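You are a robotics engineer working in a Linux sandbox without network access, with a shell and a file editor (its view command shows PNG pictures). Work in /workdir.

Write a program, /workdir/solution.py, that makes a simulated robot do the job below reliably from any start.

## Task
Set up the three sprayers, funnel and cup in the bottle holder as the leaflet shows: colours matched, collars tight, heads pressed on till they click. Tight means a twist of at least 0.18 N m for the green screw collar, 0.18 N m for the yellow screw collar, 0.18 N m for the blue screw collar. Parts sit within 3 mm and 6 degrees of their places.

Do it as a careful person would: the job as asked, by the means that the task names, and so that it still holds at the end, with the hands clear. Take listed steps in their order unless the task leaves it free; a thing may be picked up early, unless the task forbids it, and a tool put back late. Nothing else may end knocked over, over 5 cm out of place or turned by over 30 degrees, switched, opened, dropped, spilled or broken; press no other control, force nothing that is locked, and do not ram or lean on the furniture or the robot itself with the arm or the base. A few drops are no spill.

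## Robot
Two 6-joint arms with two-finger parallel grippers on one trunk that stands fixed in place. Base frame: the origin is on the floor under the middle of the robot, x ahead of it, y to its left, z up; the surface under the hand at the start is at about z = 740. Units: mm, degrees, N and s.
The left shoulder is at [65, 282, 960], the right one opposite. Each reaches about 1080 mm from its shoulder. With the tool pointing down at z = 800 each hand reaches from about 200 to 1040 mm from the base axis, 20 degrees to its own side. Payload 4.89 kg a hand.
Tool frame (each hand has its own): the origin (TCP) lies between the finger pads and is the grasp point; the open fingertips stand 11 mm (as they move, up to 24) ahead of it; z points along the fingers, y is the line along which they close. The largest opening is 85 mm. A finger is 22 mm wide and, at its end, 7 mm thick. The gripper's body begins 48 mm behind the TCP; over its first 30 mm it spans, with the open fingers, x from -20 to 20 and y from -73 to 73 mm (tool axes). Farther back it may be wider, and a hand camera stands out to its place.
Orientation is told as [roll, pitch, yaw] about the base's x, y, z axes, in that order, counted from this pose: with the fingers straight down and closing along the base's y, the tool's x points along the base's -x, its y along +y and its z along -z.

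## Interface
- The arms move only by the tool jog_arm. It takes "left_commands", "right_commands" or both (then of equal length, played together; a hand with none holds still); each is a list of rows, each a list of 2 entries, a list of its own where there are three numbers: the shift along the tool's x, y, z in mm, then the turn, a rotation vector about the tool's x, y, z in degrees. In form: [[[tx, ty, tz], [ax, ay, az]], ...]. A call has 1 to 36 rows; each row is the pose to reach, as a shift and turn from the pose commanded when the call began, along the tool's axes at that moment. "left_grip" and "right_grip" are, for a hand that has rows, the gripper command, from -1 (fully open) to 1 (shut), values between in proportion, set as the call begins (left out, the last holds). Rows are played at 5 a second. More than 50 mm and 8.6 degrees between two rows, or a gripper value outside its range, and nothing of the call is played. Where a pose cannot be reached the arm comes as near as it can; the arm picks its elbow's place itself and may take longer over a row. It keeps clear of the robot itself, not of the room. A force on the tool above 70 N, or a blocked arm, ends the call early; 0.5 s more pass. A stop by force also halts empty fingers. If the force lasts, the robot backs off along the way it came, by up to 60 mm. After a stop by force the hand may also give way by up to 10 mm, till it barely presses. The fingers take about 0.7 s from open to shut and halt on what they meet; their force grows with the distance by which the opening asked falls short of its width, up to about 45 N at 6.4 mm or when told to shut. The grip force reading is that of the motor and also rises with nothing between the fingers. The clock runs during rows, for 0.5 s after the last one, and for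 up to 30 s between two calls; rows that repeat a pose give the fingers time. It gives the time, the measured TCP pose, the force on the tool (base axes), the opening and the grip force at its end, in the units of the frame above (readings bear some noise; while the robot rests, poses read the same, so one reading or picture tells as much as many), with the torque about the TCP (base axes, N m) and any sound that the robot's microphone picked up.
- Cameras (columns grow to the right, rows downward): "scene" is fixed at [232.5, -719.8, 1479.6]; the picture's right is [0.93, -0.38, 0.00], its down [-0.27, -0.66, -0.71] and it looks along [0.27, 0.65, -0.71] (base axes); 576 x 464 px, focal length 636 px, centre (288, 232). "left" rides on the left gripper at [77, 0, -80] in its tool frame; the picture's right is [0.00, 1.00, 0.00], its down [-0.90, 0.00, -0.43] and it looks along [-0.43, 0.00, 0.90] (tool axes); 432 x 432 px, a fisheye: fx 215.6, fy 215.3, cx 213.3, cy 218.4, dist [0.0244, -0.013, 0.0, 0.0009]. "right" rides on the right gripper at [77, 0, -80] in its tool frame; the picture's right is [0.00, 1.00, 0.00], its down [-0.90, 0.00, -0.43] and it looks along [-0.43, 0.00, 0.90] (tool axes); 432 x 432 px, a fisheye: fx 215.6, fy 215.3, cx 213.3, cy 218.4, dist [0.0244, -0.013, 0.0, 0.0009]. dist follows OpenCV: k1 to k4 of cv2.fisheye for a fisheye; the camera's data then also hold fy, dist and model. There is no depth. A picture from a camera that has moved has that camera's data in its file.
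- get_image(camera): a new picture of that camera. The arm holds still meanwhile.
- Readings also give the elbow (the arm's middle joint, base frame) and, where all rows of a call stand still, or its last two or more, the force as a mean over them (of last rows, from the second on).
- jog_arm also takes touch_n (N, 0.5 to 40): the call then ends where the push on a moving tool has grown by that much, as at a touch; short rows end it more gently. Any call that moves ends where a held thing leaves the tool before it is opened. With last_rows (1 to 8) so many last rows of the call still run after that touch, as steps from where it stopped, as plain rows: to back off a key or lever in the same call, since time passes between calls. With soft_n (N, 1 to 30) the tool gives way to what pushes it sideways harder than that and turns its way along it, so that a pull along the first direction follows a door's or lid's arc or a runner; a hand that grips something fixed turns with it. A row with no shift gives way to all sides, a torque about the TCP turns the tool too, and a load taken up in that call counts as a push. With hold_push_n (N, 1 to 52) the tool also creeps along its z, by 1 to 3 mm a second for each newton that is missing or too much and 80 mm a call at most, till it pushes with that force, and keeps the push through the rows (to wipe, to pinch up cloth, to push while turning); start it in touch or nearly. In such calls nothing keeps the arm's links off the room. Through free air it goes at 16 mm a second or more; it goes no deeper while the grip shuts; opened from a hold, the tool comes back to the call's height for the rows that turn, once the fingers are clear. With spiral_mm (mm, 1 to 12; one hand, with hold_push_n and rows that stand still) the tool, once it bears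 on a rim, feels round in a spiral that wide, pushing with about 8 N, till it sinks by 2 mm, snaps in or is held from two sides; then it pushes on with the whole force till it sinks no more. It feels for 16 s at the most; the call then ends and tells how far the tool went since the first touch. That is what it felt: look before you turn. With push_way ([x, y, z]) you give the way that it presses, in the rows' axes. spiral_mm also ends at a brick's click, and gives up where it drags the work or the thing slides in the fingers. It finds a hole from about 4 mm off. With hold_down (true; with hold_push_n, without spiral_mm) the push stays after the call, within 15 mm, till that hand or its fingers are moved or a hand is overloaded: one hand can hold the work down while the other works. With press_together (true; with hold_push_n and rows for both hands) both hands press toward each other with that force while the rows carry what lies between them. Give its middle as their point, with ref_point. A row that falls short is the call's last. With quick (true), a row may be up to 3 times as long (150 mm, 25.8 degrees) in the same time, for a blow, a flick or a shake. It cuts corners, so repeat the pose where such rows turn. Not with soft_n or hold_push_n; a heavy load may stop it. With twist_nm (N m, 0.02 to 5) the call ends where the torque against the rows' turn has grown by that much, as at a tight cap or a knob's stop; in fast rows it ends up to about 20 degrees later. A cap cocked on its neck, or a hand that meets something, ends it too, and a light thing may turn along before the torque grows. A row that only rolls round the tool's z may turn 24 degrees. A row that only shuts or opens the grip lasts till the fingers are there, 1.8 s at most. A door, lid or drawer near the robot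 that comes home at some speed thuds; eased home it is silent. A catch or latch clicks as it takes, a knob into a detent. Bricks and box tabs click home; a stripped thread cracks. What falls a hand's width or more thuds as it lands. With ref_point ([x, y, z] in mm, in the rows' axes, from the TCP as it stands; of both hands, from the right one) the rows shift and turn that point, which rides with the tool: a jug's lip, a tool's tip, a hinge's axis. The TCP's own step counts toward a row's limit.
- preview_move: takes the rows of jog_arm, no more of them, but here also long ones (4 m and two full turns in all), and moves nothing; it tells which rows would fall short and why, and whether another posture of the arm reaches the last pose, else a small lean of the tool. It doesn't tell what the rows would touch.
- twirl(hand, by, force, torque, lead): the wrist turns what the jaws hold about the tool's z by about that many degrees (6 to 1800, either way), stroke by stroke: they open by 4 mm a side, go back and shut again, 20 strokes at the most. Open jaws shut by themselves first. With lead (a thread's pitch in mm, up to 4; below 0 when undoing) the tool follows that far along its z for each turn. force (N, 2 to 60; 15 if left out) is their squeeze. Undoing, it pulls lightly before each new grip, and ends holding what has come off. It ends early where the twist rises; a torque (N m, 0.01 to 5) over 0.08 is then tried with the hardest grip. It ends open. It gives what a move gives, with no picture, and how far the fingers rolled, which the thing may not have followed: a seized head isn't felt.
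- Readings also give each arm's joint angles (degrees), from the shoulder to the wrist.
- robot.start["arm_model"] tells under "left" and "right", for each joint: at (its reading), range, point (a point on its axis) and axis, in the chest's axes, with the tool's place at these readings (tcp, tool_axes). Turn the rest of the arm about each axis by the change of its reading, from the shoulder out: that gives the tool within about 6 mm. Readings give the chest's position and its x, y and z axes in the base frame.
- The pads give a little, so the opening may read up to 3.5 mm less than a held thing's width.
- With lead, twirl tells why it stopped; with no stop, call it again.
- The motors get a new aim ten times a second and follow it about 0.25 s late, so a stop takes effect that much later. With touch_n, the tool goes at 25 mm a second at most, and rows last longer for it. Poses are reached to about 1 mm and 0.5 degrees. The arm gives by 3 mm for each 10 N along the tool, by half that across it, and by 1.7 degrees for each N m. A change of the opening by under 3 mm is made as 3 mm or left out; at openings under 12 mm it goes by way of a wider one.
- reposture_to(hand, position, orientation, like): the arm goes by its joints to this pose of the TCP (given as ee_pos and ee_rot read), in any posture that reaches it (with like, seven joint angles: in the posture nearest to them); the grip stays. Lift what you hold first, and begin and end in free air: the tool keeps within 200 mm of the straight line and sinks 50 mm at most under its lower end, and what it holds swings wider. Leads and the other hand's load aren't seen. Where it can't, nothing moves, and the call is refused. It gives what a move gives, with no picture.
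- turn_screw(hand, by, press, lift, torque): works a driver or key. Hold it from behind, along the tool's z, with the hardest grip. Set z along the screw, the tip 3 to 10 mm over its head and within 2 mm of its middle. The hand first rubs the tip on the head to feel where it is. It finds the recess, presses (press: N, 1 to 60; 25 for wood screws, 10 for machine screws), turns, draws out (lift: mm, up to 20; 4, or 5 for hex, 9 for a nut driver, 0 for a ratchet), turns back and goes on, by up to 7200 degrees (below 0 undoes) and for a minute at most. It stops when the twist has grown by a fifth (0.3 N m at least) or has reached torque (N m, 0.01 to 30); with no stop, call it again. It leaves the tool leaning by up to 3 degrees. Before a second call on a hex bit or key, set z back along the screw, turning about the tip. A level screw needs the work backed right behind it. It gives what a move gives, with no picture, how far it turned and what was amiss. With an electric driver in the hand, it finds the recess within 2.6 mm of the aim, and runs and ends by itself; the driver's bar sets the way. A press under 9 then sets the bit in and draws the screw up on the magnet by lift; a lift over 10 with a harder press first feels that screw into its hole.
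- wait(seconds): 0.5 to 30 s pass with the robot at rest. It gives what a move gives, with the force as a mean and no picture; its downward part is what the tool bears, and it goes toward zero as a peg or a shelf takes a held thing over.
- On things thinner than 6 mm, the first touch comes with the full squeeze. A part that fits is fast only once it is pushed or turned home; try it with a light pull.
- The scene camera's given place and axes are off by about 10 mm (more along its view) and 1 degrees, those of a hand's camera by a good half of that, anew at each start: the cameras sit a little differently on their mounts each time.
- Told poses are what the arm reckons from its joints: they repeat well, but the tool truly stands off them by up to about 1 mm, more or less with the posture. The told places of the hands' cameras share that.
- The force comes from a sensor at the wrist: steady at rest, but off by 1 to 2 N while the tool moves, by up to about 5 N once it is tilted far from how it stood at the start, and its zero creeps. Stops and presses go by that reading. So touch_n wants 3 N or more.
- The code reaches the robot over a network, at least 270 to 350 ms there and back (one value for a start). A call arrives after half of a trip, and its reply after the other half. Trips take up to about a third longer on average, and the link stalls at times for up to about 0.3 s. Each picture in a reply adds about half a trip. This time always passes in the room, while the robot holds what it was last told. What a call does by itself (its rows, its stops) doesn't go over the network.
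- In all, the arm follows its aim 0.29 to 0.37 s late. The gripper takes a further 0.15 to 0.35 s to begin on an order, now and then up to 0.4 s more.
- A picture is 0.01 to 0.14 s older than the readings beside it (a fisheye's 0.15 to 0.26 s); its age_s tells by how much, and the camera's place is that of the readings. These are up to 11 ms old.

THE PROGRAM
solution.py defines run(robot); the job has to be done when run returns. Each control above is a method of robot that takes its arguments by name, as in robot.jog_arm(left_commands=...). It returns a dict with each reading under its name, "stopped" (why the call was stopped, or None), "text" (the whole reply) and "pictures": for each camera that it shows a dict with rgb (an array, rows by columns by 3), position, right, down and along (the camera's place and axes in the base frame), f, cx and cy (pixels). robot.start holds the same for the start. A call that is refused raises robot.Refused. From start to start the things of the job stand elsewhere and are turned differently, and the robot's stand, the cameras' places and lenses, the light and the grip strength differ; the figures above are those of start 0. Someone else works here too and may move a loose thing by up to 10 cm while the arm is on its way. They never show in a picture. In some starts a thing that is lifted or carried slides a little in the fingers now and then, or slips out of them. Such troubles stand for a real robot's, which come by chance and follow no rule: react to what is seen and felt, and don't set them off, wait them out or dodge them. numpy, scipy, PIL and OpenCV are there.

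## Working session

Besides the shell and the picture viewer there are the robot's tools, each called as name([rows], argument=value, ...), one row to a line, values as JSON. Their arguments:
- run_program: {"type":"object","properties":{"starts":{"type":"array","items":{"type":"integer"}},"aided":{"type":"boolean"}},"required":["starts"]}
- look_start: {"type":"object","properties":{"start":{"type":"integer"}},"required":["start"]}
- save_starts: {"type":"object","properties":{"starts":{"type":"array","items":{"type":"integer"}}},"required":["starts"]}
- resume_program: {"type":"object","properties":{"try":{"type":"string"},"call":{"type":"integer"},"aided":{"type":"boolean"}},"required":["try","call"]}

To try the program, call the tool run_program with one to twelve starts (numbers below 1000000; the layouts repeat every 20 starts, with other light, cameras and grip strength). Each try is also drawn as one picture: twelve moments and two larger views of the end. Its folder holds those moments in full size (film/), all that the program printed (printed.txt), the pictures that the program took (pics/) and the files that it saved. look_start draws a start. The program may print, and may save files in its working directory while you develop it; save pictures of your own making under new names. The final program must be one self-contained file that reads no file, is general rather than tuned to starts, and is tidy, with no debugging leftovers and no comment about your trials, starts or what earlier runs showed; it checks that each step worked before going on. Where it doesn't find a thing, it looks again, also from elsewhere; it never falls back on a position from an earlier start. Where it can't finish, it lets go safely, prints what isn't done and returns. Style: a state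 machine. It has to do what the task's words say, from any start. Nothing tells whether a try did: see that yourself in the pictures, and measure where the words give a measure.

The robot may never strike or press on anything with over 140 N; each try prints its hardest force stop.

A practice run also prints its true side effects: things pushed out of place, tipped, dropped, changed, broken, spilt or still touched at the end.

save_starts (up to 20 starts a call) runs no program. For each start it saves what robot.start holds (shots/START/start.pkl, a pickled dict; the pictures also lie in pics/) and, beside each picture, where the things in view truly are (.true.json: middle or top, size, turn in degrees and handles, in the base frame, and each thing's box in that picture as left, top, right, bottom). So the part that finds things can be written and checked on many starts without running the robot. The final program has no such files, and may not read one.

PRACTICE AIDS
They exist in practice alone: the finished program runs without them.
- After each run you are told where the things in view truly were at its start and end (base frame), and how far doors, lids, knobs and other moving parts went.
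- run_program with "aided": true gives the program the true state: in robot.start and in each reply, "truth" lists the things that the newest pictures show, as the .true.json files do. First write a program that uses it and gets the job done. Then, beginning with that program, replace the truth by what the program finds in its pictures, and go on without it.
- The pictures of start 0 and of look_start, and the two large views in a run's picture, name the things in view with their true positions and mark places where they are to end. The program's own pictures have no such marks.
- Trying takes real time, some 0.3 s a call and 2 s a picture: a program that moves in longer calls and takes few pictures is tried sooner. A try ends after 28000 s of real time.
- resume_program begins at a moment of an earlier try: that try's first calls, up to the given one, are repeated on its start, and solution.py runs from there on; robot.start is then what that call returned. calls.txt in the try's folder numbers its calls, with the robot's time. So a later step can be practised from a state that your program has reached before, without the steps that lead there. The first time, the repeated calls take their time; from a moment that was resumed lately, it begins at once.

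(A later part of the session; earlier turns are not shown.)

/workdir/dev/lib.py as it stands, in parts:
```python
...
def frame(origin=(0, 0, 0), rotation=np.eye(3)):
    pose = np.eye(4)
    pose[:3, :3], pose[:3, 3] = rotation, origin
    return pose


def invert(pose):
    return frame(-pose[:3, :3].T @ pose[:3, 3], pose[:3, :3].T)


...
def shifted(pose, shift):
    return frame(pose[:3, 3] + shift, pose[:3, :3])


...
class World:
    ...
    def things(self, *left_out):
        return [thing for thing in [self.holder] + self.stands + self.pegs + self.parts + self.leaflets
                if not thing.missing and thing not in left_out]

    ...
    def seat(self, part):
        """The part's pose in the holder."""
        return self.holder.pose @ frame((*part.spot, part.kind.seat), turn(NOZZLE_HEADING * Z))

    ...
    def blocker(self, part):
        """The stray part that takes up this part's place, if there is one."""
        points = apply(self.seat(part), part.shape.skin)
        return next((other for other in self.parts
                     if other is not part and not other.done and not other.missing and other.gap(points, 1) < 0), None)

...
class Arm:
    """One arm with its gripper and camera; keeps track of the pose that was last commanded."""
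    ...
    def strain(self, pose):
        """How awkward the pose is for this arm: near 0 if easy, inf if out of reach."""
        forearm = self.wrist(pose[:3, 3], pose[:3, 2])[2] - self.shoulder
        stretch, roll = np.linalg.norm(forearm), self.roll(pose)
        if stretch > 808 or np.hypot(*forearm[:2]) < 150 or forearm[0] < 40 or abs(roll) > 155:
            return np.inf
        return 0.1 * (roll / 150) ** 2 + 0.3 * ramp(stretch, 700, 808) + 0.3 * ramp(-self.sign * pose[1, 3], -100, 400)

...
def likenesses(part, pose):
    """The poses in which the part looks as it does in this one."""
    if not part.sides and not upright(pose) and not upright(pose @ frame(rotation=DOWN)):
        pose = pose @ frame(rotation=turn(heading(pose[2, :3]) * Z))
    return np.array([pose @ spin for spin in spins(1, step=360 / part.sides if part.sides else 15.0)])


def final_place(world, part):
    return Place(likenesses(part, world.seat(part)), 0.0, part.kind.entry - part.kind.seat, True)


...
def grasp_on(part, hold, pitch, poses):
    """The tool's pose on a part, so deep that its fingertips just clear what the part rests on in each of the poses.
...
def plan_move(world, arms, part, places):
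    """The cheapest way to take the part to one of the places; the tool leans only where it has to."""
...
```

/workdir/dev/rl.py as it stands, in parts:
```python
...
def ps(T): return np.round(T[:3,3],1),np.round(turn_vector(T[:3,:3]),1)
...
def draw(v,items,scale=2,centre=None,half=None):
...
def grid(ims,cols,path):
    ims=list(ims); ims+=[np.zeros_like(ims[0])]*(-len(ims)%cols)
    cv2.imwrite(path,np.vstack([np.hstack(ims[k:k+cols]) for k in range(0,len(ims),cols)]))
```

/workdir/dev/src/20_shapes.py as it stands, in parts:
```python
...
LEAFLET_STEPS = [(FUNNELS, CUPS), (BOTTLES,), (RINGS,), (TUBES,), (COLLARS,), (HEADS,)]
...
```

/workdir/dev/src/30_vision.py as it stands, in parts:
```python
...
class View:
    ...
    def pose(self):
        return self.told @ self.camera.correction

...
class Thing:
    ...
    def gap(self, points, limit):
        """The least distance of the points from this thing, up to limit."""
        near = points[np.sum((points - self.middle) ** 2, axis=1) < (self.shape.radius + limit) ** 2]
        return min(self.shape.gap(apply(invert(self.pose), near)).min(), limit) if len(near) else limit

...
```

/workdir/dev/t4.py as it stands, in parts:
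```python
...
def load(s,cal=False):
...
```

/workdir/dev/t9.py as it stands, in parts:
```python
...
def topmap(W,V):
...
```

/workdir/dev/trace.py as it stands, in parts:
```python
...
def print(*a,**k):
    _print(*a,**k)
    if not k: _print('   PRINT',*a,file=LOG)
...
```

```bash
cd /workdir && cat dev/src/70_job.py
```

```text
# ---------------------------------------------------------------- the job

class State(Enum):
    SURVEY = auto()
    CHOOSE = auto()
    SEARCH = auto()
    APPROACH = auto()
    GRIP = auto()
    CARRY = auto()
    ALIGN = auto()
    INSERT = auto()
    PRESS = auto()
    RELEASE = auto()
    CHECK = auto()
    TIGHTEN = auto()
    INSPECT = auto()
    LEAVE = auto()
    DONE = auto()


class GiveUp(Exception):
    """The job cannot be finished."""


SURVEY_HEIGHT = 1035.0
SURVEY_SPOTS = [(480, 330), (650, 330), (810, 330), (810, 110), (650, 110), (480, 110)]
HOLDER_LOOKS = [(-85, 280, 0), (0, 260, 0), (85, 280, 0), (0, 300, -20), (0, 280, 15)]
MOST_TRIES = 12


class Job:
    """The state machine: each state is a method that does one step, checks it and names the next state."""

    def __init__(self, robot):
        self.robot, self.world = robot, World()
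        self.arms = [Arm(robot, "left"), Arm(robot, "right")]
        self.part = self.plan = None
        self.held = None  # the held part's pose in the tool's frame
        self.sighted = None  # and that pose as the camera last made it out
        self.pushes = 0

    def step(self, state):
        try:
            return getattr(self, state.name.lower())()
        except (GiveUp, self.robot.Refused) as reason:
            print(f"Stopping: {reason}")
            return State.DONE if state is State.LEAVE else State.LEAVE

    # -- moving and looking

    def use(self, arm):
        """Makes this the working arm; the other one gets out of the way."""
        for other in self.arms:
            if other is not arm and not other.at(other.rest) and not any(self.travel(other, other.rest) for _ in range(2)):
                raise GiveUp(f"the {other.side} arm cannot get out of the way")
        self.arm = arm

    def travel(self, arm, goal, opening=None):
        load = None if self.held is None else self.part
        way = plan_route(self.world, arm, goal, load, self.held)
        return arm.go(*way, step=40 if load is None else 25, opening=opening)

    def look_from(self, pose):
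        self.travel(self.arm, pose)
        return self.arm.look()

    def look_around(self, point):
        """Pictures of a point from all the sides that an arm can get to."""
        def lookouts(arm):
            poses = [next((pose for distance, pitch in ((280, -15), (280, 0), (340, -10), (340, 10), (420, 0))
                           for pose in [lookout(point, yaw, distance, pitch)] if np.isfinite(arm.strain(pose))
                           and self.world.crowding(arm.body(pose, WIDEST), 20) == 0), None) for yaw in (-120, -45, 45, 120)]
            return sorted((pose for pose in poses if pose is not None), key=arm.roll)

        self.use(max(self.arms, key=lambda arm: len(lookouts(arm)) + 0.5 * (arm is self.arm)))
        return [self.look_from(pose) for pose in lookouts(self.arm)]

    # -- the held part

    def holding(self):
        return -4.5 < self.arm.opening - self.plan.hold.width < 3

    def left_to_go(self):
        """How far the held part is above its goal."""
        return (self.arm.pose @ self.held - self.plan.goal)[2, 3]

    def over_goal(self, height):
        return shifted(self.plan.goal, height * Z) @ invert(self.held)

    def sight_held(self, view, guess):
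        """The held part's pose in the tool's frame, and how well it fits; between the pads it can only slide and pivot."""
        pads = view.tool @ frame(apply(self.held, self.plan.hold.middle))
        pose, found = fit_pose(self.part.shape, view.tool @ guess, [view], (1.0, 0.2, 2.0, 0.2, 4.0, 0.2), (6, 4, 3, 2, 2),
                               self.world.things(self.part), pads)
        return invert(view.tool) @ pose, agreement(found)

    def follow_slide(self, view):
        """Finds out whether the part has slid in the fingers since it was last seen, and allows for that."""
        middle, down = apply(self.sighted, self.plan.hold.middle), -view.tool[2, :3] * (1, 0, 1)
        fits = [self.sight_held(view, shifted(turned(self.sighted, angle * Y, middle), slide * down))
                for slide in (0, 4, 8) for angle in (0, -6, 6, -12, 12, -20, 20)]
        pose = max(fits, key=lambda fit: fit[1] + 0.05 * (fit is fits[0]))[0]
        shift, angle = apply(pose, self.plan.hold.middle) - middle, turn_vector(pose[:3, :3] @ self.sighted[:3, :3].T)[1]
        slid = np.linalg.norm(np.cross(shift, unit(middle - CAMERA_MOUNT[:3, 3]))) > 1.0 or abs(angle) > 2.5
        if slid:
            print(f"The {self.part.name} has slid in the fingers.")
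            self.held = shifted(turned(self.held, angle * Y, apply(self.held, self.plan.hold.middle)), shift * (1, 0, 1))
            self.sighted = pose
        self.part.pose = view.tool @ self.held
        return slid

    def let_go(self):
        """Opens the fingers where they are and lifts them clear."""
        self.held = None
        self.arm.grip(self.plan.opening)
        self.arm.go(shifted(self.arm.aim, HOVER * Z), step=20)

    def lost(self):
        print(f"The {self.part.name} is not in the fingers.")
        self.part.pose, self.part.missing = self.arm.pose @ self.held, True
        self.let_go()
        return State.CHOOSE

    # -- states

    def survey(self):
        """Pictures the table, finds the holder, checks the cameras against it and takes stock."""
        world, views = self.world, []
        for arm in self.arms:
            self.use(arm)
            views += [self.look_from(tool_pose((x, y * arm.sign, SURVEY_HEIGHT), 0)) for x, y in SURVEY_SPOTS]
            learn_table_tint(arm.camera, views)
        volume = ColourVolume(views, (400, -350), (950, 350))
        for guess in volume.candidates(HOLDER.only_marks(HUES), spins(1, step=10), 2):
            top, close = apply(guess, HOLDER_TOP * Z), []
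            for arm in reversed(self.arms):
                self.use(arm)
                arm.camera.correction = frame()
                poses = [lookout(top, *look) for look in HOLDER_LOOKS]
                close += [self.look_from(pose) for pose in poses if np.isfinite(arm.strain(pose))]
            pose, score = fit_cameras(close + nearest_views(views, top, 4), guess)
            if score > FOUND:
                world.holder.pose, world.holder.missing = pose, False
                for arm in self.arms:
                    arm.camera.margin = 2.0
                world.take_stock(views + close)
                world.map_clutter(views + close)
                return State.CHOOSE
        raise GiveUp("the holder was not found")

    def choose(self):
        """Takes the leaflet's first unfinished step, and in it the part that is easiest to get at."""
        world = self.world
        self.part = next((part for part in world.parts if part.missing), None)
        if self.part is not None:
            return State.SEARCH
        due = next((due for kinds in LEAFLET_STEPS
                    if (due := [part for part in world.parts if part.kind in kinds and not part.done])), None)
        if due is None:
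            return State.INSPECT
        for self.part in due:
            if self.part.kind is not HEADS and self.part.tries and world.seated(self.part):
                self.part.done = self.part.kind is not COLLARS
                return State.CHOOSE if self.part.done else State.TIGHTEN
        plans = {}
        for part in due:
            if (blocker := world.blocker(part)) is None:
                plans[part] = plan_move(world, self.arms, part, [final_place(world, part)])
                if plans[part].cost > 3:
                    plans[part] = plan_move(world, self.arms, part, [final_place(world, part)] + places_between(world, part))
            elif blocker not in due or world.blocker(blocker) is not None:
                plans[blocker] = plan_move(world, self.arms, blocker, places_between(world, blocker))
        self.part = min(plans, key=lambda part: plans[part].cost - (not upright(part.pose)) * 10)
        self.plan = plans[self.part]
        self.part.tries += 1
        if np.isinf(self.plan.cost) or self.part.tries > MOST_TRIES:
            raise GiveUp(f"the {self.part.name} cannot be brought to its place")
        self.part.pose = self.plan.start
        return State.APPROACH

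    def search(self):
        """Looks for a missing part where it was last seen, then wherever something like it showed, then everywhere."""
        world, part = self.world, self.part
        last = world.holder.middle if part.pose is None else part.middle
        spots = sorted(table_grid((380, 610, 840), (-390, -130, 130, 390)).reshape(-1, 3),
                       key=lambda spot: np.linalg.norm(spot - last))
        spots, seen = [last] * (part.pose is not None) + spots, []
        while spots:
            spot = np.append(spots.pop(0)[:2], TABLE + 20)
            seen.append(spot[:2])
            views = self.look_around(spot)
            world.recheck(views)
            pose, score = world.take_stock(views, spot[:2] - 230, spot[:2] + 230, True).get(part, (None, 0))
            if score > 0.25 and np.linalg.norm(seen - (middle := apply(pose, part.shape.centre))[:2], axis=1).min() > 70:
                part.missing = True
                spots.insert(0, middle)
            if not part.missing:
                return State.CHOOSE
        raise GiveUp(f"the {part.name} was not found")

    def approach(self):
        """Hovers over the part and looks where exactly it is now."""
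        part, plan = self.part, self.plan
        self.use(plan.arm)
        if not self.travel(self.arm, shifted(part.pose @ plan.grasp, HOVER * Z), plan.opening):
            return State.CHOOSE
        pose, score = self.world.measure(part, part.pose, [self.arm.look()], 4)
        if score < 0.35:
            print(f"The {part.name} is no longer where it was.")
            part.missing = True
            return State.CHOOSE
        moved, part.pose = distance_between(part.pose, pose), pose
        return State.GRIP if np.all(moved < (6, 10)) else State.CHOOSE

    def grip(self):
        part, plan, arm = self.part, self.plan, self.arm
        tool = part.pose @ plan.grasp
        if not arm.go(shifted(tool, (HOVER - 15) * Z), tool, step=5, touch_n=6) and not arm.at(tool):
            print(f"The hand met something on its way to the {part.name}.")
            arm.go(shifted(tool, HOVER * Z), step=20)
            part.missing = True
            return State.CHOOSE
        arm.grip(0)
        miss = invert(tool) @ arm.pose
        self.held = invert(plan.grasp @ frame(miss[:3, 3] * (1, 0, 1), turn(turn_vector(miss[:3, :3]) * Y)))
        if not self.holding():
            return self.lost()
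        self.sighted = self.sight_held(arm.look(), self.held)[0]
        return State.CARRY

    def carry(self):
        arm, self.pushes = self.arm, 0
        arrived = (arm.go(shifted(arm.aim, 30 * Z), step=12)
                   and self.travel(arm, self.over_goal(self.plan.place.depth + 14)))
        if not self.holding():
            return self.lost()
        self.pushes += not arrived
        return State.ALIGN

    def align(self):
        """Sees how the part sits in the fingers and where exactly it has to go."""
        view = self.arm.look()
        self.follow_slide(view)
        if self.plan.place.final:
            self.plan.goal = frame(self.world.sight_seat(self.part, view), self.plan.goal[:3, :3])
        return State.INSERT

    def insert(self):
        """Lowers the part by touch, and feels for the opening if it stands on the rim."""
        part, place, arm = self.part, self.plan.place, self.arm
        self.pushes += 1
        arm.go(self.over_goal(place.depth + 8), self.over_goal(-8), step=4, touch_n=6)
        if place.depth and self.holding() and self.left_to_go() > part.kind.slack:
            arm.push_down(9, spiral_mm=5)
        if not self.holding():
            return self.lost()
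        if place.depth and self.left_to_go() > part.kind.slack and self.pushes < 3:
            arm.go(shifted(arm.aim, (place.depth + 14 - self.left_to_go()) * Z), step=10)
            return State.ALIGN if self.holding() else self.lost()
        return State.PRESS if part.kind is HEADS and place.final else State.RELEASE

    def press(self):
        """Presses a head on till it clicks, if it still sits straight."""
        arm = self.arm
        if self.follow_slide(arm.look()) and self.pushes < 3:
            arm.go(shifted(arm.aim, 20 * Z), step=10)
            return State.ALIGN if self.holding() else self.lost()
        for force in (20, 32):
            arm.go(shifted(arm.aim, -24 * Z), step=2, touch_n=force)
            if "snap" in arm.reply["text"] or "click" in arm.reply["text"]:
                self.part.done = True
                break
        return State.RELEASE

    def release(self):
        self.part.pose = self.arm.pose @ self.held
        self.let_go()
        return State.CHECK

    def check(self):
        """Looks whether the part has stayed where it was put; if in doubt it is looked for from all sides."""
        part = self.part
        felt = abs((part.pose - self.plan.goal)[2, 3])
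        part.pose, score = self.world.measure(part, self.plan.goal, [self.arm.look()], 2)
        if not part.done:
            part.missing = score < FOUND or felt > 3 or not upright(part.pose) or (
                self.plan.place.final and not self.world.seated(part))
        return State.CHOOSE

    def tighten(self):
        """Screws a collar down till its twist is well over what counts as tight."""
        part = self.part
        part.tries += 1
        hold = COLLARS.holds[0]
        plans = [Plan(0, arm, hold, grasp_on(part, hold, 0, [frame()])[0]) for arm in self.arms]
        for plan in plans:
            plan.cost, plan.start = easiest(self.world, part, plan, likenesses(part, frame(part.pose[:3, 3])), np.inf)
        self.plan = plan = min(plans, key=lambda plan: plan.cost + 0.3 * (plan.arm is not self.arm))
        if np.isinf(plan.cost) or part.tries > MOST_TRIES:
            raise GiveUp(f"the {part.name} cannot be tightened")
        self.use(plan.arm)
        arm, tool = plan.arm, plan.start @ plan.grasp
        if not (self.travel(arm, shifted(tool, 35 * Z), plan.opening) and arm.go(tool, step=5, touch_n=6)):
            part.missing = True
        else:
            arm.twirl(1400, force=15, torque=COLLAR_TWIST, lead=THREAD_LEAD)
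            part.done = "twist" in (arm.reply["stopped"] or "")
            part.pose = shifted(part.pose, (TABLE + TIGHT_COLLAR - part.pose[2, 3]) * Z)
        self.let_go()
        part.pose = self.world.measure(part, part.pose, [arm.look()], 2)[0]
        return State.CHOOSE

    def inspect(self):
        """Looks the whole set over once more."""
        self.world.recheck(self.look_around(self.world.holder.middle + 60 * Z))
        return State.LEAVE if all(part.done for part in self.world.parts) else State.CHOOSE

    def leave(self):
        """Sets down what may still be held, takes both hands clear and reports."""
        undone = [part.name for part in self.world.parts if not part.done]
        print("Not done: " + ", ".join(undone) if undone else "The sprayer set is complete.")
        if self.held is not None:
            self.arm.go(shifted(self.arm.aim, (TABLE - self.arm.aim[2, 3]) * Z), step=5, touch_n=5)
            self.let_go()
        self.use(None)
        return State.DONE


def run(robot):
    job, state = Job(robot), State.SURVEY
    while state is not State.DONE:
        state = job.step(state)
```

```bash
cd /workdir && cat dev/trace.py dev/t13.py dev/rl.py dev/short.py dev/drop1.py; ls; ls dev dev/cache runs 2>/dev/null
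```

```text
# ---- development only: logs calls, states and the errors against the truth
import pickle, time, re as _re
np.set_printoptions(precision=1,suppress=True,linewidth=200)
LOG=open('log.txt','w'); _print=print
def print(*a,**k):
    _print(*a,**k)
    if not k: _print('   PRINT',*a,file=LOG)
def log(*a): print(*a,file=LOG,flush=True)
def ps(T): return np.round(T[:3,3],1),np.round(turn_vector(T[:3,:3]),1)
def tname(p): return {'funnel':'small red funnel','cup':'dosing cup'}.get(p.name,'dip tube' if getattr(p,'kind',None) is TUBES else p.name)
class Spy:
    def __init__(s,r): s.r=r; s.start=r.start; s.Refused=r.Refused; s.n=0; s.truth=r.start.get('truth'); s.pics=[]; s.job=None
    def __getattr__(s,name):
        f=getattr(s.r,name)
        def g(**k):
            r=f(**k); s.n+=1
            if r.get('truth'): s.truth=r['truth']
            if name=='get_image':
                h=k['camera']; a=[a for a in s.job.arms if a.side==h][0]
                s.pics.append(dict(n=s.n,side=h,picture=r['pictures'][h],opening=a.opening,truth=r.get('truth'),state=s.state,part=getattr(s.job.part,'name',None),held=s.job.held))
                log('   #%d picture %d'%(s.n,len(s.pics)-1),h)
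            elif name!='preview_move':
                h=k.get('hand') or ('left' if 'left_commands' in k else 'right')
                o={a:b for a,b in k.items() if 'commands' not in a and a not in('hand','push_way')}
                extra=[l for l in r['text'].split('\n') if l.strip() and 'joints allow' not in l and not l.startswith(('left_','right_','chest','time','truth'))]
                log('   #%d'%s.n,name,h,len(k.get(h+'_commands',[])),o,'t',r['time'],r[h+'_ee_pos'],r[h+'_ee_rot'],'F',r[h+'_contact_force'],'T',r[h+'_torque'],'op',r[h+'_opening'],' | '.join(extra)[:420])
            return r
        return g
def true_of(spy,p):
    c=[t for t in spy.truth or [] if t['name']==tname(p)]
    if not c or p.pose is None: return None
    return min(c,key=lambda t:np.linalg.norm(np.array(t['centre'])-p.middle))
def run(robot):
    spy=Spy(robot); job=Job(spy); spy.job=job; state=State.SURVEY; t0=time.process_time()
    if 'prepare' in globals(): state=prepare(job,spy) or state
    try:
        while state is not State.DONE:
            spy.state=state.name; log(state.name,getattr(job.part,'name',''),'cpu %.0f'%(time.process_time()-t0))
            was=state; n=len(spy.pics); state=job.step(state)
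            p=job.part
            if was is State.CHOOSE and state is State.APPROACH:
                log('   plan',p.name,round(job.plan.cost,2),job.plan.arm.side,'pick',(p.pose@job.plan.grasp)[:3,3],'hold',p.kind.holds.index(job.plan.hold),'leans',[round(angle_between((T@job.plan.grasp)[:3,2],-Z)) for T in (p.pose,job.plan.goal)],'place',job.plan.place.cost,job.plan.goal[:3,3],'tilt',round(angle_between(p.pose[:3,2],Z)))
            if p is not None and len(spy.pics)>n:
                t=true_of(spy,p)
                if t: log('   believed',p.name,p.middle,'tilt %.0f'%angle_between(p.pose[:3,2],Z),'MISSING'*p.missing,'truth',t['centre'],t.get('foot_top_z'),'yaw',t.get('yaw'),'tilt',t.get('tilt'))
            if state is State.CHOOSE:
                pickle.dump(dict(n=spy.n,cams={a.side:(a.camera.correction,a.camera.table_tint) for a in job.arms},
                    things={t.name:(t.pose,t.missing,getattr(t,'done',None)) for t in [job.world.holder]+job.world.stands+job.world.parts},leaflets=[l.pose for l in job.world.leaflets],pegs=[l.pose for l in job.world.pegs]),open('state%03d.pkl'%spy.n,'wb'))
    finally:
        pickle.dump(spy.pics,open('pics.pkl','wb'))
from t4 import *
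from rl import Dummy
import glob
arms=[Arm(Dummy,'left'),Arm(Dummy,'right')]
a=arms[0]; T=tool_pose((681.6,315.2,1069.1),0); print(a.roll(T),a.wrist(T[:3,3],T[:3,2]),np.abs(a.between(T,T,0.5)-T).max(), a.roll(tool_pose((681.6,315.2,1069.1),40)))
T2=turned(T,(20,30,70),T[:3,3]); print(np.abs(a.between(T,T2,1)-T2).max())
for s in map(int,sys.argv[1:]):
    t=time.time(); cams,SV,CV,H=load(s,True); V=SV+CV; TR=data.truth(s)
    W=World(); W.holder.pose=H; W.holder.missing=False
    best=W.take_stock(V); W.map_clutter(V); pickle.dump(W,open(f'dev/cache/world{s}.pkl','wb'))
    print(s,round(time.time()-t),'s',' '.join('%.0f'%(100*best.get(t,(0,0))[1])+('(%s MISSING)'%t.name if t.missing else '') for t in W.stands+W.parts))
    t=time.time(); out=[]
    for kinds in LEAFLET_STEPS:
        while due:=[p for p in W.parts if p.kind in kinds and not p.done and not p.missing]:
            plans={p:plan_move(W,arms,p,[final_place(W,p)]) for p in due if W.blocker(p) is None}
            p=min(plans,key=lambda p:plans[p].cost); pl=plans[p]
            out.append('%s %.1f%s'%(p.kind.name[:4] if p.kind.name[:4] not in('neck','scre','spra','dip ') else p.kind.name.split()[1][:4],pl.cost,'' if pl.arm is None else pl.arm.side[0]+(' L%d'%angle_between(pl.grasp[:3,2],-Z) if angle_between(pl.grasp[:3,2],-Z)>1 else '')+(' H%d'%p.kind.holds.index(pl.hold) if pl.hold.middle!=p.kind.holds[0].middle else '')))
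            p.done=True; p.pose=W.seat(p)
    print('   ',round(time.time()-t),'s',', '.join(out),flush=True)
import sys,glob,pickle,time; sys.path.insert(0,'/workdir/dev')
from lib import *
np.set_printoptions(precision=2,suppress=True,linewidth=200)
def ps(T): return np.round(T[:3,3],1),np.round(turn_vector(T[:3,:3]),1)
def tname(p): return {'funnel':'small red funnel','cup':'dosing cup'}.get(p.name,'dip tube' if getattr(p,'kind',None) is TUBES else p.name)
def load_run(d,n=None):
    """views, records, world as of the last saved state at or before call n (the first if None)"""
    R=pickle.load(open(d+'/pics.pkl','rb')); fs=sorted(glob.glob(d+'/state*.pkl'))
    f=fs[0] if n is None else [f for f in fs if int(f[-7:-4])<=n][-1]
    S=pickle.load(open(f,'rb')); cams={k:Camera(c,t,2.) for k,(c,t) in S['cams'].items()}
    V=[View(r['picture'],cams[r['side']],r['opening']) for r in R]
    W=World()
    for t in [W.holder]+W.stands+W.parts:
        t.pose,t.missing,done=S['things'][t.name]
        if done is not None: t.done=done
    W.leaflets=[Thing('leaflet',LEAFLET,p,missing=False) for p in S['leaflets']]
    W.note_pegs()
    if 'pegs' in S: W.pegs=[Thing('peg',PEG,p,missing=False) for p in S['pegs']]
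    return V,R,W
class Dummy:
    start={h+'_'+k:v for h in('left','right') for k,v in(('ee_pos',[450,450*(1 if h=='left' else -1),1100]),('ee_rot',[0,0,0]),('opening',85))}
def draw(v,items,scale=2,centre=None,half=None):
    im=cv2.resize(v.rgb[...,::-1],None,fx=scale,fy=scale,interpolation=cv2.INTER_CUBIC)
    for shape,pose,*col in items:
        pts,_,_=shape.outline(apply(invert(pose),v.eye),2.0)
        for q in v.project(apply(pose,pts)): cv2.circle(im,tuple(np.round((q+.5)*scale-.5).astype(int).tolist()),0,col[0] if col else (255,0,255),-1)
    if centre is not None:
        c=(v.project(np.array(centre,float))*scale).round().astype(int); h=half*scale
        im=cv2.copyMakeBorder(im,h,h,h,h,cv2.BORDER_CONSTANT); c=np.clip(c,0,432*scale); im=im[c[1]:c[1]+2*h,c[0]:c[0]+2*h]
    return im
def grid(ims,cols,path):
    ims=list(ims); ims+=[np.zeros_like(ims[0])]*(-len(ims)%cols)
    cv2.imwrite(path,np.vstack([np.hstack(ims[k:k+cols]) for k in range(0,len(ims),cols)]))
import sys,re
# short.py log [from] [to] : compact view
L=open(sys.argv[1]).read().split('\n'); a=int(sys.argv[2]) if len(sys.argv)>2 else 0; b=int(sys.argv[3]) if len(sys.argv)>3 else 10**9; n=0
for l in L:
    m=re.match(r'\s+#(\d+)',l)
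    if m: n=int(m.group(1))
    if a<=n<=b:
        l=l.replace('jog_arm ','').replace('the force on the tool changed by as much as was asked','TOUCH').replace("'",'').replace(', ',',')
        l=re.sub(r"; the commanded pose now lies on the row.s line[^|]*",'',l.replace('rows line',"row's line")); l=re.sub(r' T \[[^\]]*\]','',l) if 'twirl' not in l else l
        l=re.sub(r'(left|right) joints allow[^\]]*\]','',l); l=re.sub(r'stopped in row \d+ \(\w+ hand\): ','STOP ',l); l=re.sub(r'(\.\d\d)\d+',r'\1',l)
        print(l[:400])

# ---- practice: lets parts go on their way and photographs where they land
def prepare(job,spy):
    rng=np.random.default_rng(int(spy.start['left_ee_pos'][0]*10)); early=rng.random()<0.4
    carry=job.carry
    def dropping():
        arm,part=job.arm,job.part
        if (part.kind in (FUNNELS,CUPS,BOTTLES))!=early: return State.LEAVE if early and not job.let_go() else carry()
        arm.go(shifted(arm.aim,40*Z),step=12)
        way=[arm.aim]+plan_route(job.world,arm,job.over_goal(),part,job.held); f=rng.uniform(0.3,2.6); k=int(f)
        arm.go(*way[1:k+1],blend(way[k],way[k+1],f-k),step=25)
        at=arm.pose@job.held; arm.aim=turned(arm.aim,rng.normal(0,4,3),arm.aim[:3,3]); arm.go(arm.aim); job.let_go()
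        log('DROPPED',part.name,at[:3,3]); n=len(spy.pics); spy.state='DROP'
        c=np.append(at[:2,3],TABLE); arm.grip(85)
        for yaw in (-90,0,90,180):
            for pose in (lookout(c,yaw,d,p) for d,p in ((300,-15),(350,-10),(400,0))):
                if np.isfinite(arm.strain(pose)) and job.world.crowding(apply(pose,hand_shape(85).skin),20)==0: job.look_from(pose); break
        part.done=True; part.pose=frame((2000,0,740)); 
        if part.kind is TUBES: part.name+=' x'
        return State.CHOOSE
    job.carry=dropping
dev
pics
runs
shots
solution.py
start0
v
dev:
base.py
build.sh
cache
cam.py
cams0.pkl
data.py
dbg.py
drop1.py
geo.py
lib.py
mont.py
p0.py
p1.py
p2.py
rl.py
shapefit.py
short.py
src
t1.py
t10.py
t11.py
t12.py
t13.py
t2.py
t3.py
t4.py
t5.py
t6.py
t7.py
t8.py
t9.py
trace.py

dev/cache:
cal20.pkl
cal21.pkl
cal22.pkl
cal23.pkl
cal24.pkl
cal25.pkl
cal26.pkl
cal27.pkl
cal28.pkl
cal29.pkl
cal30.pkl
cal31.pkl
cal32.pkl
cal33.pkl
cal34.pkl
cal35.pkl
cal36.pkl
cal37.pkl
cal38.pkl
cal39.pkl
things20.pkl
things21.pkl
things22.pkl
things23.pkl
things24.pkl
things25.pkl
things26.pkl
things27.pkl
things28.pkl
things29.pkl
things30.pkl
things31.pkl
things32.pkl
things33.pkl
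things34.pkl
things35.pkl
things36.pkl
things37.pkl
things38.pkl
things39.pkl
world20.pkl
world21.pkl
world22.pkl
world23.pkl
world24.pkl
world25.pkl
world26.pkl
world27.pkl
world28.pkl
world29.pkl
world30.pkl
world31.pkl
world32.pkl
world33.pkl
world34.pkl
world35.pkl
world36.pkl
world37.pkl
world38.pkl
world39.pkl

runs:
002_start0
003_start0
004_start0
005_start20
005_start21
005_start22
005_start23
005_start24
005_start25
005_start26
005_start27
005_start28
005_start29
006_start30
006_start31
006_start32
006_start33
006_start34
006_start35
006_start36
006_start37
006_start38
006_start39
007_start0
008_start0
009_start0
010_start0
011_start0
011_start1
011_start2
012_start3
012_start4
012_start5
012_start6
012_start7
012_start8
```

View /workdir/start0/pics/000_scene.png

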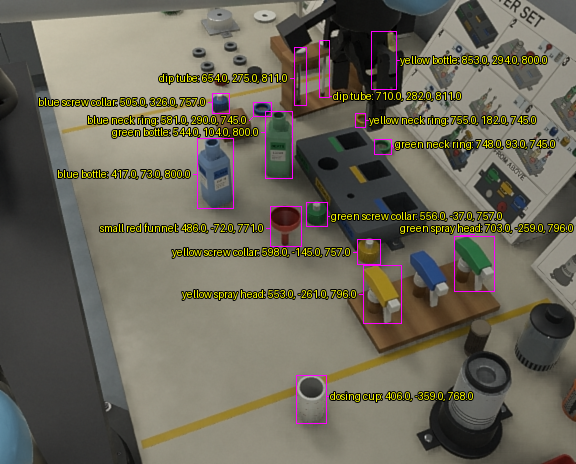

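```bash
cd /workdir; cat dev/t4.py dev/data.py; cat dev/t9.py; ls v | head -80; ls pics | head
```

```text
import sys,time; sys.path.insert(0,'/workdir/dev')
from geo import *
import data
def yaws(period,step,z=0): return [frame((0,0,z),turn(a*Z)) for a in np.arange(0,period,step)]
def load(s,cal=False):
    cams={'left':Camera(),'right':Camera()}
    SV=[View(p,cams[h],85) for h,p in data.pics(s,'sv')]; CV=[View(p,cams[h],85) for h,p in data.pics(s,'cal')]
    if cal:
        H,d=pickle.load(open(f'/workdir/dev/cache/cal{s}.pkl','rb'))
        for k,c in cams.items(): c.correction,c.table_tint=d[k]; c.margin=2.
        return cams,SV,CV,H
    for c in cams.values(): learn_table_tint(c,SV)
    return cams,SV,CV
def near(V,p,n=5): return sorted([v for v in V if v.shows(p)],key=lambda v:np.linalg.norm(v.eye-p))[:n]
if __name__=='__main__':
  for s in map(int,sys.argv[1:]):
    t=time.time(); cams,SV,CV=load(s); vol=ColourVolume(SV,(450,-300),(900,300)); t1=time.time()
    H=vol.candidates(HOLDER.only_marks(HUES),yaws(360,10),1)[0]
    H,q=fit_cameras(CV+near(SV,H[:3,3],4),H)
    pickle.dump((H,{k:(c.correction,c.table_tint) for k,c in cams.items()}),open(f'dev/cache/cal{s}.pkl','wb'))
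    per=np.array([fit_pose(HOLDER,H,[v],(5,5,.01,.001,.001,.001),(2,2))[0][:2,3]-H[:2,3] for v in CV])
    print(s,*ps(H),round(q,2),[ps(c.correction) for c in cams.values()],np.abs(per).max().round(2),round(time.time()-t1,1))
import glob,pickle,numpy as np
def rundir(s): return glob.glob(f'/workdir/runs/00[56]_start{s}')[0]+'/'
def pics(s,pre):
    out=[]
    for f in sorted(glob.glob(rundir(s)+pre+'*.pkl')):
        r=pickle.load(open(f,'rb')); (h,p),=r['pictures'].items(); out.append((h,p))
    return out
def start(s): return pickle.load(open(rundir(s)+'start.pkl','rb'))
def truth(s):
    T={}
    for t in start(s)['truth']: T.setdefault(t['name'],[]).append(t)
    return T
import sys,time; sys.path.insert(0,'/workdir/dev')
from t4 import *
def tname(p): return {'funnel':'small red funnel','cup':'dosing cup'}.get(p.name,'dip tube' if p.kind is TUBES else p.name)
def topmap(W,V):
    xs=np.arange(1100,220,-3.); ys=np.arange(650,-650,-3.); cells=table_grid(xs,ys); C=[v.clear() for v in V]
    c=sum(v.sample(b,v.project(cells)) for v,b in zip(V,C)); col=sum(v.sample(v.image*b[...,None],v.project(cells)) for v,b in zip(V,C))/(c[...,None]+1e-3)
    im=np.clip(col[...,::-1]*1.3,0,255).astype(np.uint8).copy()
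    h=(W.clutter.distances<0).sum(2)*8.; ix=W.clutter.index(cells); hh=ndimage.map_coordinates(h,[ix[...,0],ix[...,1]],order=0)
    im[hh>0]=cv2.applyColorMap(np.clip(hh,0,255).astype(np.uint8),cv2.COLORMAP_JET)[hh>0]
    for t in W.things():
        p=apply(t.pose,t.shape.points); q=np.stack([(650-p[:,1])/3,(1100-p[:,0])/3],1); cv2.polylines(im,[cv2.convexHull(q.round().astype(np.int32))],True,(255,0,255),1)
    return im
if __name__=='__main__':
  for s in map(int,sys.argv[1:]):
    t=time.time(); cams,SV,CV,H=load(s,True); V=SV+CV; TR=data.truth(s)
    W=World(); W.holder.pose=H; W.holder.missing=False
    vol=ColourVolume(V,WORK_LOW,WORK_HIGH); out=[]
    for th in W.stands+W.parts:
        q=W.search(th,V,vol); e=0
        if isinstance(th,Part) and tname(th) in TR and th.pose is not None:
            c=apply(th.pose,[11.2 if th.kind is HEADS else 0,0,0]); e=min(np.linalg.norm(c[:2]-t['centre'][:2]) for t in TR[tname(th)])
        out.append(f"{q*100:.0f}"+(f"({th.name} ERR{e:.1f})" if e>2 else '')+(f"({th.name} MISSING)" if th.missing else ''))
    t1=time.time(); W.map_clutter(V)
    pickle.dump(W,open(f'dev/cache/world{s}.pkl','wb')); cv2.imwrite(f'v/map{s}.png',topmap(W,V))
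    print(s,round(t1-t),round(time.time()-t1),'s',' '.join(out),[tuple((invert(H)@l.pose)[:2,3].round().tolist()) for l in W.leaflets],flush=True)
a.png
a.txt
b.png
b.txt
c.png
d.png
m.png
map20.png
map21.png
map22.png
map23.png
map24.png
map25.png
map26.png
map27.png
map28.png
map29.png
map30.png
map31.png
map32.png
map33.png
map34.png
map35.png
map36.png
map37.png
map38.png
map39.png
```

```bash
cd /workdir && cat > dev/t14.py <<'EOF'
# why are plans costly: list for the upright best-hold grasp what blocks at start and goal
from rl import *
from t9 import topmap
arms=[Arm(Dummy,'left'),Arm(Dummy,'right')]
def why(W,p,arm,grasp,pose,op):
    tool=pose@grasp; st=max(arm.strain(tool),arm.strain(shifted(tool,110*Z)))
    body=arm.body(tool,op); allb=np.vstack([body+up*Z for up in (0,9,25,45,75,110)])
    g=sorted([(t.gap(allb,10),t.name) for t in W.things(p)]+[(W.clutter.gap(allb,14)-4,'clutter')])[:2]
    return 'str %.1f '%st+' '.join('%s %.0f'%(n,v) for v,n in g if v<10)
for s in map(int,sys.argv[1:]):
    W=pickle.load(open(f'dev/cache/world{s}.pkl','rb')); print(s,'holder',ps(W.holder.pose),[tuple((invert(W.holder.pose)@l.pose)[:2,3].round().tolist()) for l in W.leaflets])
    for kinds in LEAFLET_STEPS:
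        while due:=[p for p in W.parts if p.kind in kinds and not p.done and not p.missing]:
            plans={p:plan_move(W,arms,p,[final_place(W,p)]) for p in due if W.blocker(p) is None}
            p=min(plans,key=lambda p:plans[p].cost); pl=plans[p]
            if pl.cost>2.5:
                print('  ',p.name,pl.cost,p.pose[:3,3])
                h=p.kind.holds[0]; g=grasp_on(p,h,0,[frame()])[0]; op=h.width+15
                for arm in arms:
                    for nm,ps_ in (('start',likenesses(p,p.pose)),('goal',final_place(W,p).poses)):
                        print('      ',arm.side,nm,' | '.join(why(W,p,arm,g,T,op) for T in ps_[::max(1,len(ps_)//8)]))
            p.done=True; p.pose=W.seat(p)
EOF
OMP_NUM_THREADS=1 python dev/t14.py 26 34 37 21 25 27 29 2>&1 | grep -v Warn | cut -c1-420
```

```text
  putting, plan.goal = easiest(world, part, plan, plan.place.poses, best.cost - plan.cost - taking)
26 holder (array([749.9,  49.5, 740. ]), array([-0. ,  0. ,  0.1])) [(176.0, 8.0)]
   yellow bottle 3.2895566408728185 [947.08 369.75 740.14]
       left start str inf clutter -1 | str inf clutter -3 | str inf clutter -0 | str inf clutter -3
       left goal str 0.1  | str 0.1  | str 0.2  | str inf 
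       right start str inf clutter -1 | str inf clutter -3 | str inf clutter 4 | str inf clutter -3
       right goal str 0.4  | str 0.3  | str 0.3  | str inf 
   green neck ring inf [837.09 -13.73 739.77]
       left start str 0.3 blue neck ring -0 blue bottle 1 | str 0.4 holder -14 yellow bottle -6 | str 0.4 holder -18 blue bottle -9 | str inf blue bottle -16 holder -14 | str inf blue bottle -2 blue neck ring -0 | str 0.4 holder -14 yellow bottle -8 | str 0.4 holder -18 blue bottle -9 | str 0.3 blue bottle -16 holder -14
       left goal str 0.1 green bottle 8 | str 0.0 green bottle 5 | str 0.0 green bottle 8 | str 0.0 green bottle 5 | str 0.1 green bottle 8 | str 0.1 green bottle 5 | str inf green bottle 8 | str 0.1 green bottle 5
       right start str 0.3 blue neck ring -0 blue bottle 1 | str 0.3 holder -14 yellow bottle -6 | str 0.3 holder -18 blue bottle -9 | str 0.3 blue bottle -16 holder -14 | str inf blue bottle -2 blue neck ring -0 | str 0.4 holder -14 yellow bottle -8 | str 0.3 holder -18 blue bottle -9 | str 0.3 blue bottle -16 holder -14
       right goal str inf green bottle 8 | str inf green bottle 5 | str inf green bottle 8 | str inf green bottle 5 | str inf green bottle 8 | str inf green bottle 5 | str inf green bottle 8 | str inf green bottle 5
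   green spray head 5.637319174193749 [ 868.96 -160.67  781.63]
       left start str inf 
       left goal str 0.1 
       right start str 0.2 
       right goal str inf 
34 holder (array([ 649.3, -100.4,  740. ]), array([-0.,  0.,  0.])) [(172.0, -40.0), (168.0, 610.0), (164.0, -430.0)]
   yellow bottle inf [890.73 272.41 740.38]
       left start str 0.2 leaflet -12 tube rack 4 | str 0.2 leaflet -8 | str 0.3 leaflet -20 tube rack 4 | str 0.2 leaflet -8
       left goal str 0.2  | str 0.2  | str 0.3  | str 0.3 
       right start str inf leaflet -12 tube rack 4 | str inf leaflet -8 | str inf leaflet -20 tube rack 4 | str inf leaflet -8
       right goal str 0.1  | str 0.0  | str 0.0  | str inf 
   green screw collar 2.6698314638714753 [ 737.84 -186.93  740.14]
       left start str inf blue screw collar -11 blue bottle -6 | str inf holder -12 blue bottle -3 | str inf blue bottle -21 holder -16 | str inf holder -12 blue bottle -5 | str inf blue screw collar -12 blue bottle -9 | str inf holder -12 blue bottle -3 | str inf blue bottle -19 holder -16 | str inf holder -12 yellow screw collar -11
       left goal str 0.1  | str 0.1  | str 0.1  | str 0.1  | str 0.1  | str inf  | str inf  | str 0.1 
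       right start str 0.0 blue screw collar -11 blue bottle -6 | str 0.0 holder -12 blue bottle -3 | str 0.0 blue bottle -21 holder -16 | str 0.1 holder -12 blue bottle -5 | str inf blue screw collar -12 blue bottle -9 | str 0.1 holder -12 blue bottle -3 | str 0.0 blue bottle -19 holder -16 | str 0.0 holder -12 yellow screw collar -11
       right goal str 0.1  | str 0.1  | str 0.1  | str 0.1  | str 0.1  | str 0.1  | str inf  | str inf 
37 holder (array([748.9,  -0.6, 740. ]), array([-0. ,  0. , -0.1])) [(148.0, 16.0), (172.0, 646.0)]
   green screw collar inf [840.64 -75.52 740.35]
       left start str inf blue screw collar -11 blue bottle -9 | str inf holder -9 yellow bottle 2 | str inf blue bottle -18 holder -12 | str inf holder -9 blue bottle -8 | str inf blue screw collar -10 blue bottle -8 | str inf holder -9 blue neck ring -0 | str inf blue bottle -18 holder -12 | str inf yellow screw collar -11 holder -9
       left goal str 0.1  | str 0.1  | str 0.1  | str 0.1  | str 0.2  | str 0.2  | str inf  | str 0.2 
       right start str 0.2 blue screw collar -11 blue bottle -9 | str 0.2 holder -9 yellow bottle 2 | str 0.2 blue bottle -18 holder -12 | str 0.2 holder -9 blue bottle -8 | str inf blue screw collar -10 blue bottle -8 | str 0.3 holder -9 blue neck ring -0 | str 0.2 blue bottle -18 holder -12 | str 0.2 yellow screw collar -11 holder -9
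       right goal str inf  | str inf  | str inf  | str inf  | str inf  | str inf  | str inf  | str inf 
21 holder (array([649.7,  -0.3, 740. ]), array([ 0.,  0., -0.])) [(176.0, -40.0), (172.0, 658.0), (172.0, -454.0)]
   yellow bottle 5.885635157501192 [924.07 290.38 740.25]
       left start str 0.3 clutter -7 | str inf clutter -7 | str 0.3 clutter -6 | str 0.3 clutter -5
       left goal str 0.1  | str 0.1  | str 0.1  | str inf 
       right start str inf clutter -7 | str inf clutter -7 | str inf clutter -6 | str inf clutter -5
       right goal str 0.1  | str 0.1  | str 0.1  | str inf 
25 holder (array([750.2, 100.5, 740. ]), array([ 0. ,  0. , -0.1])) [(176.0, -8.0), (180.0, -634.0)]
   green spray head 3.3155277846021893 [ 857.72 -153.72  781.37]
       left start str inf 
       left goal str 0.1 
       right start str 0.2 
       right goal str inf 
27 holder (array([700. ,  50.1, 740. ]), array([-0. ,  0. , -0.1])) [(172.0, 8.0), (160.0, 706.0)]
29 holder (array([ 649.8, -101.1,  740. ]), array([-0.,  0.,  0.])) [(156.0, -8.0), (172.0, 646.0), (168.0, -430.0)]
```

```bash
cd /workdir && cat > dev/t15.py <<'EOF'
from t4 import *
from t9 import topmap
from rl import grid,draw
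ims=[]
for s in map(int,sys.argv[1:]):
    cams,SV,CV,H=load(s,True); W=pickle.load(open(f'dev/cache/world{s}.pkl','rb'))
    m=topmap(W,SV+CV); m=cv2.resize(m,(432,432*m.shape[0]//m.shape[1])); m=cv2.copyMakeBorder(m,0,432-m.shape[0],0,0,cv2.BORDER_CONSTANT)
    ims+=[m]+[draw(SV[k],[(l.shape,l.pose) for l in W.leaflets],1) for k in (1,2)]
grid(ims,3,'v/a.png')
EOF
python dev/t15.py 34 21 26
```

```text
(no output)
```

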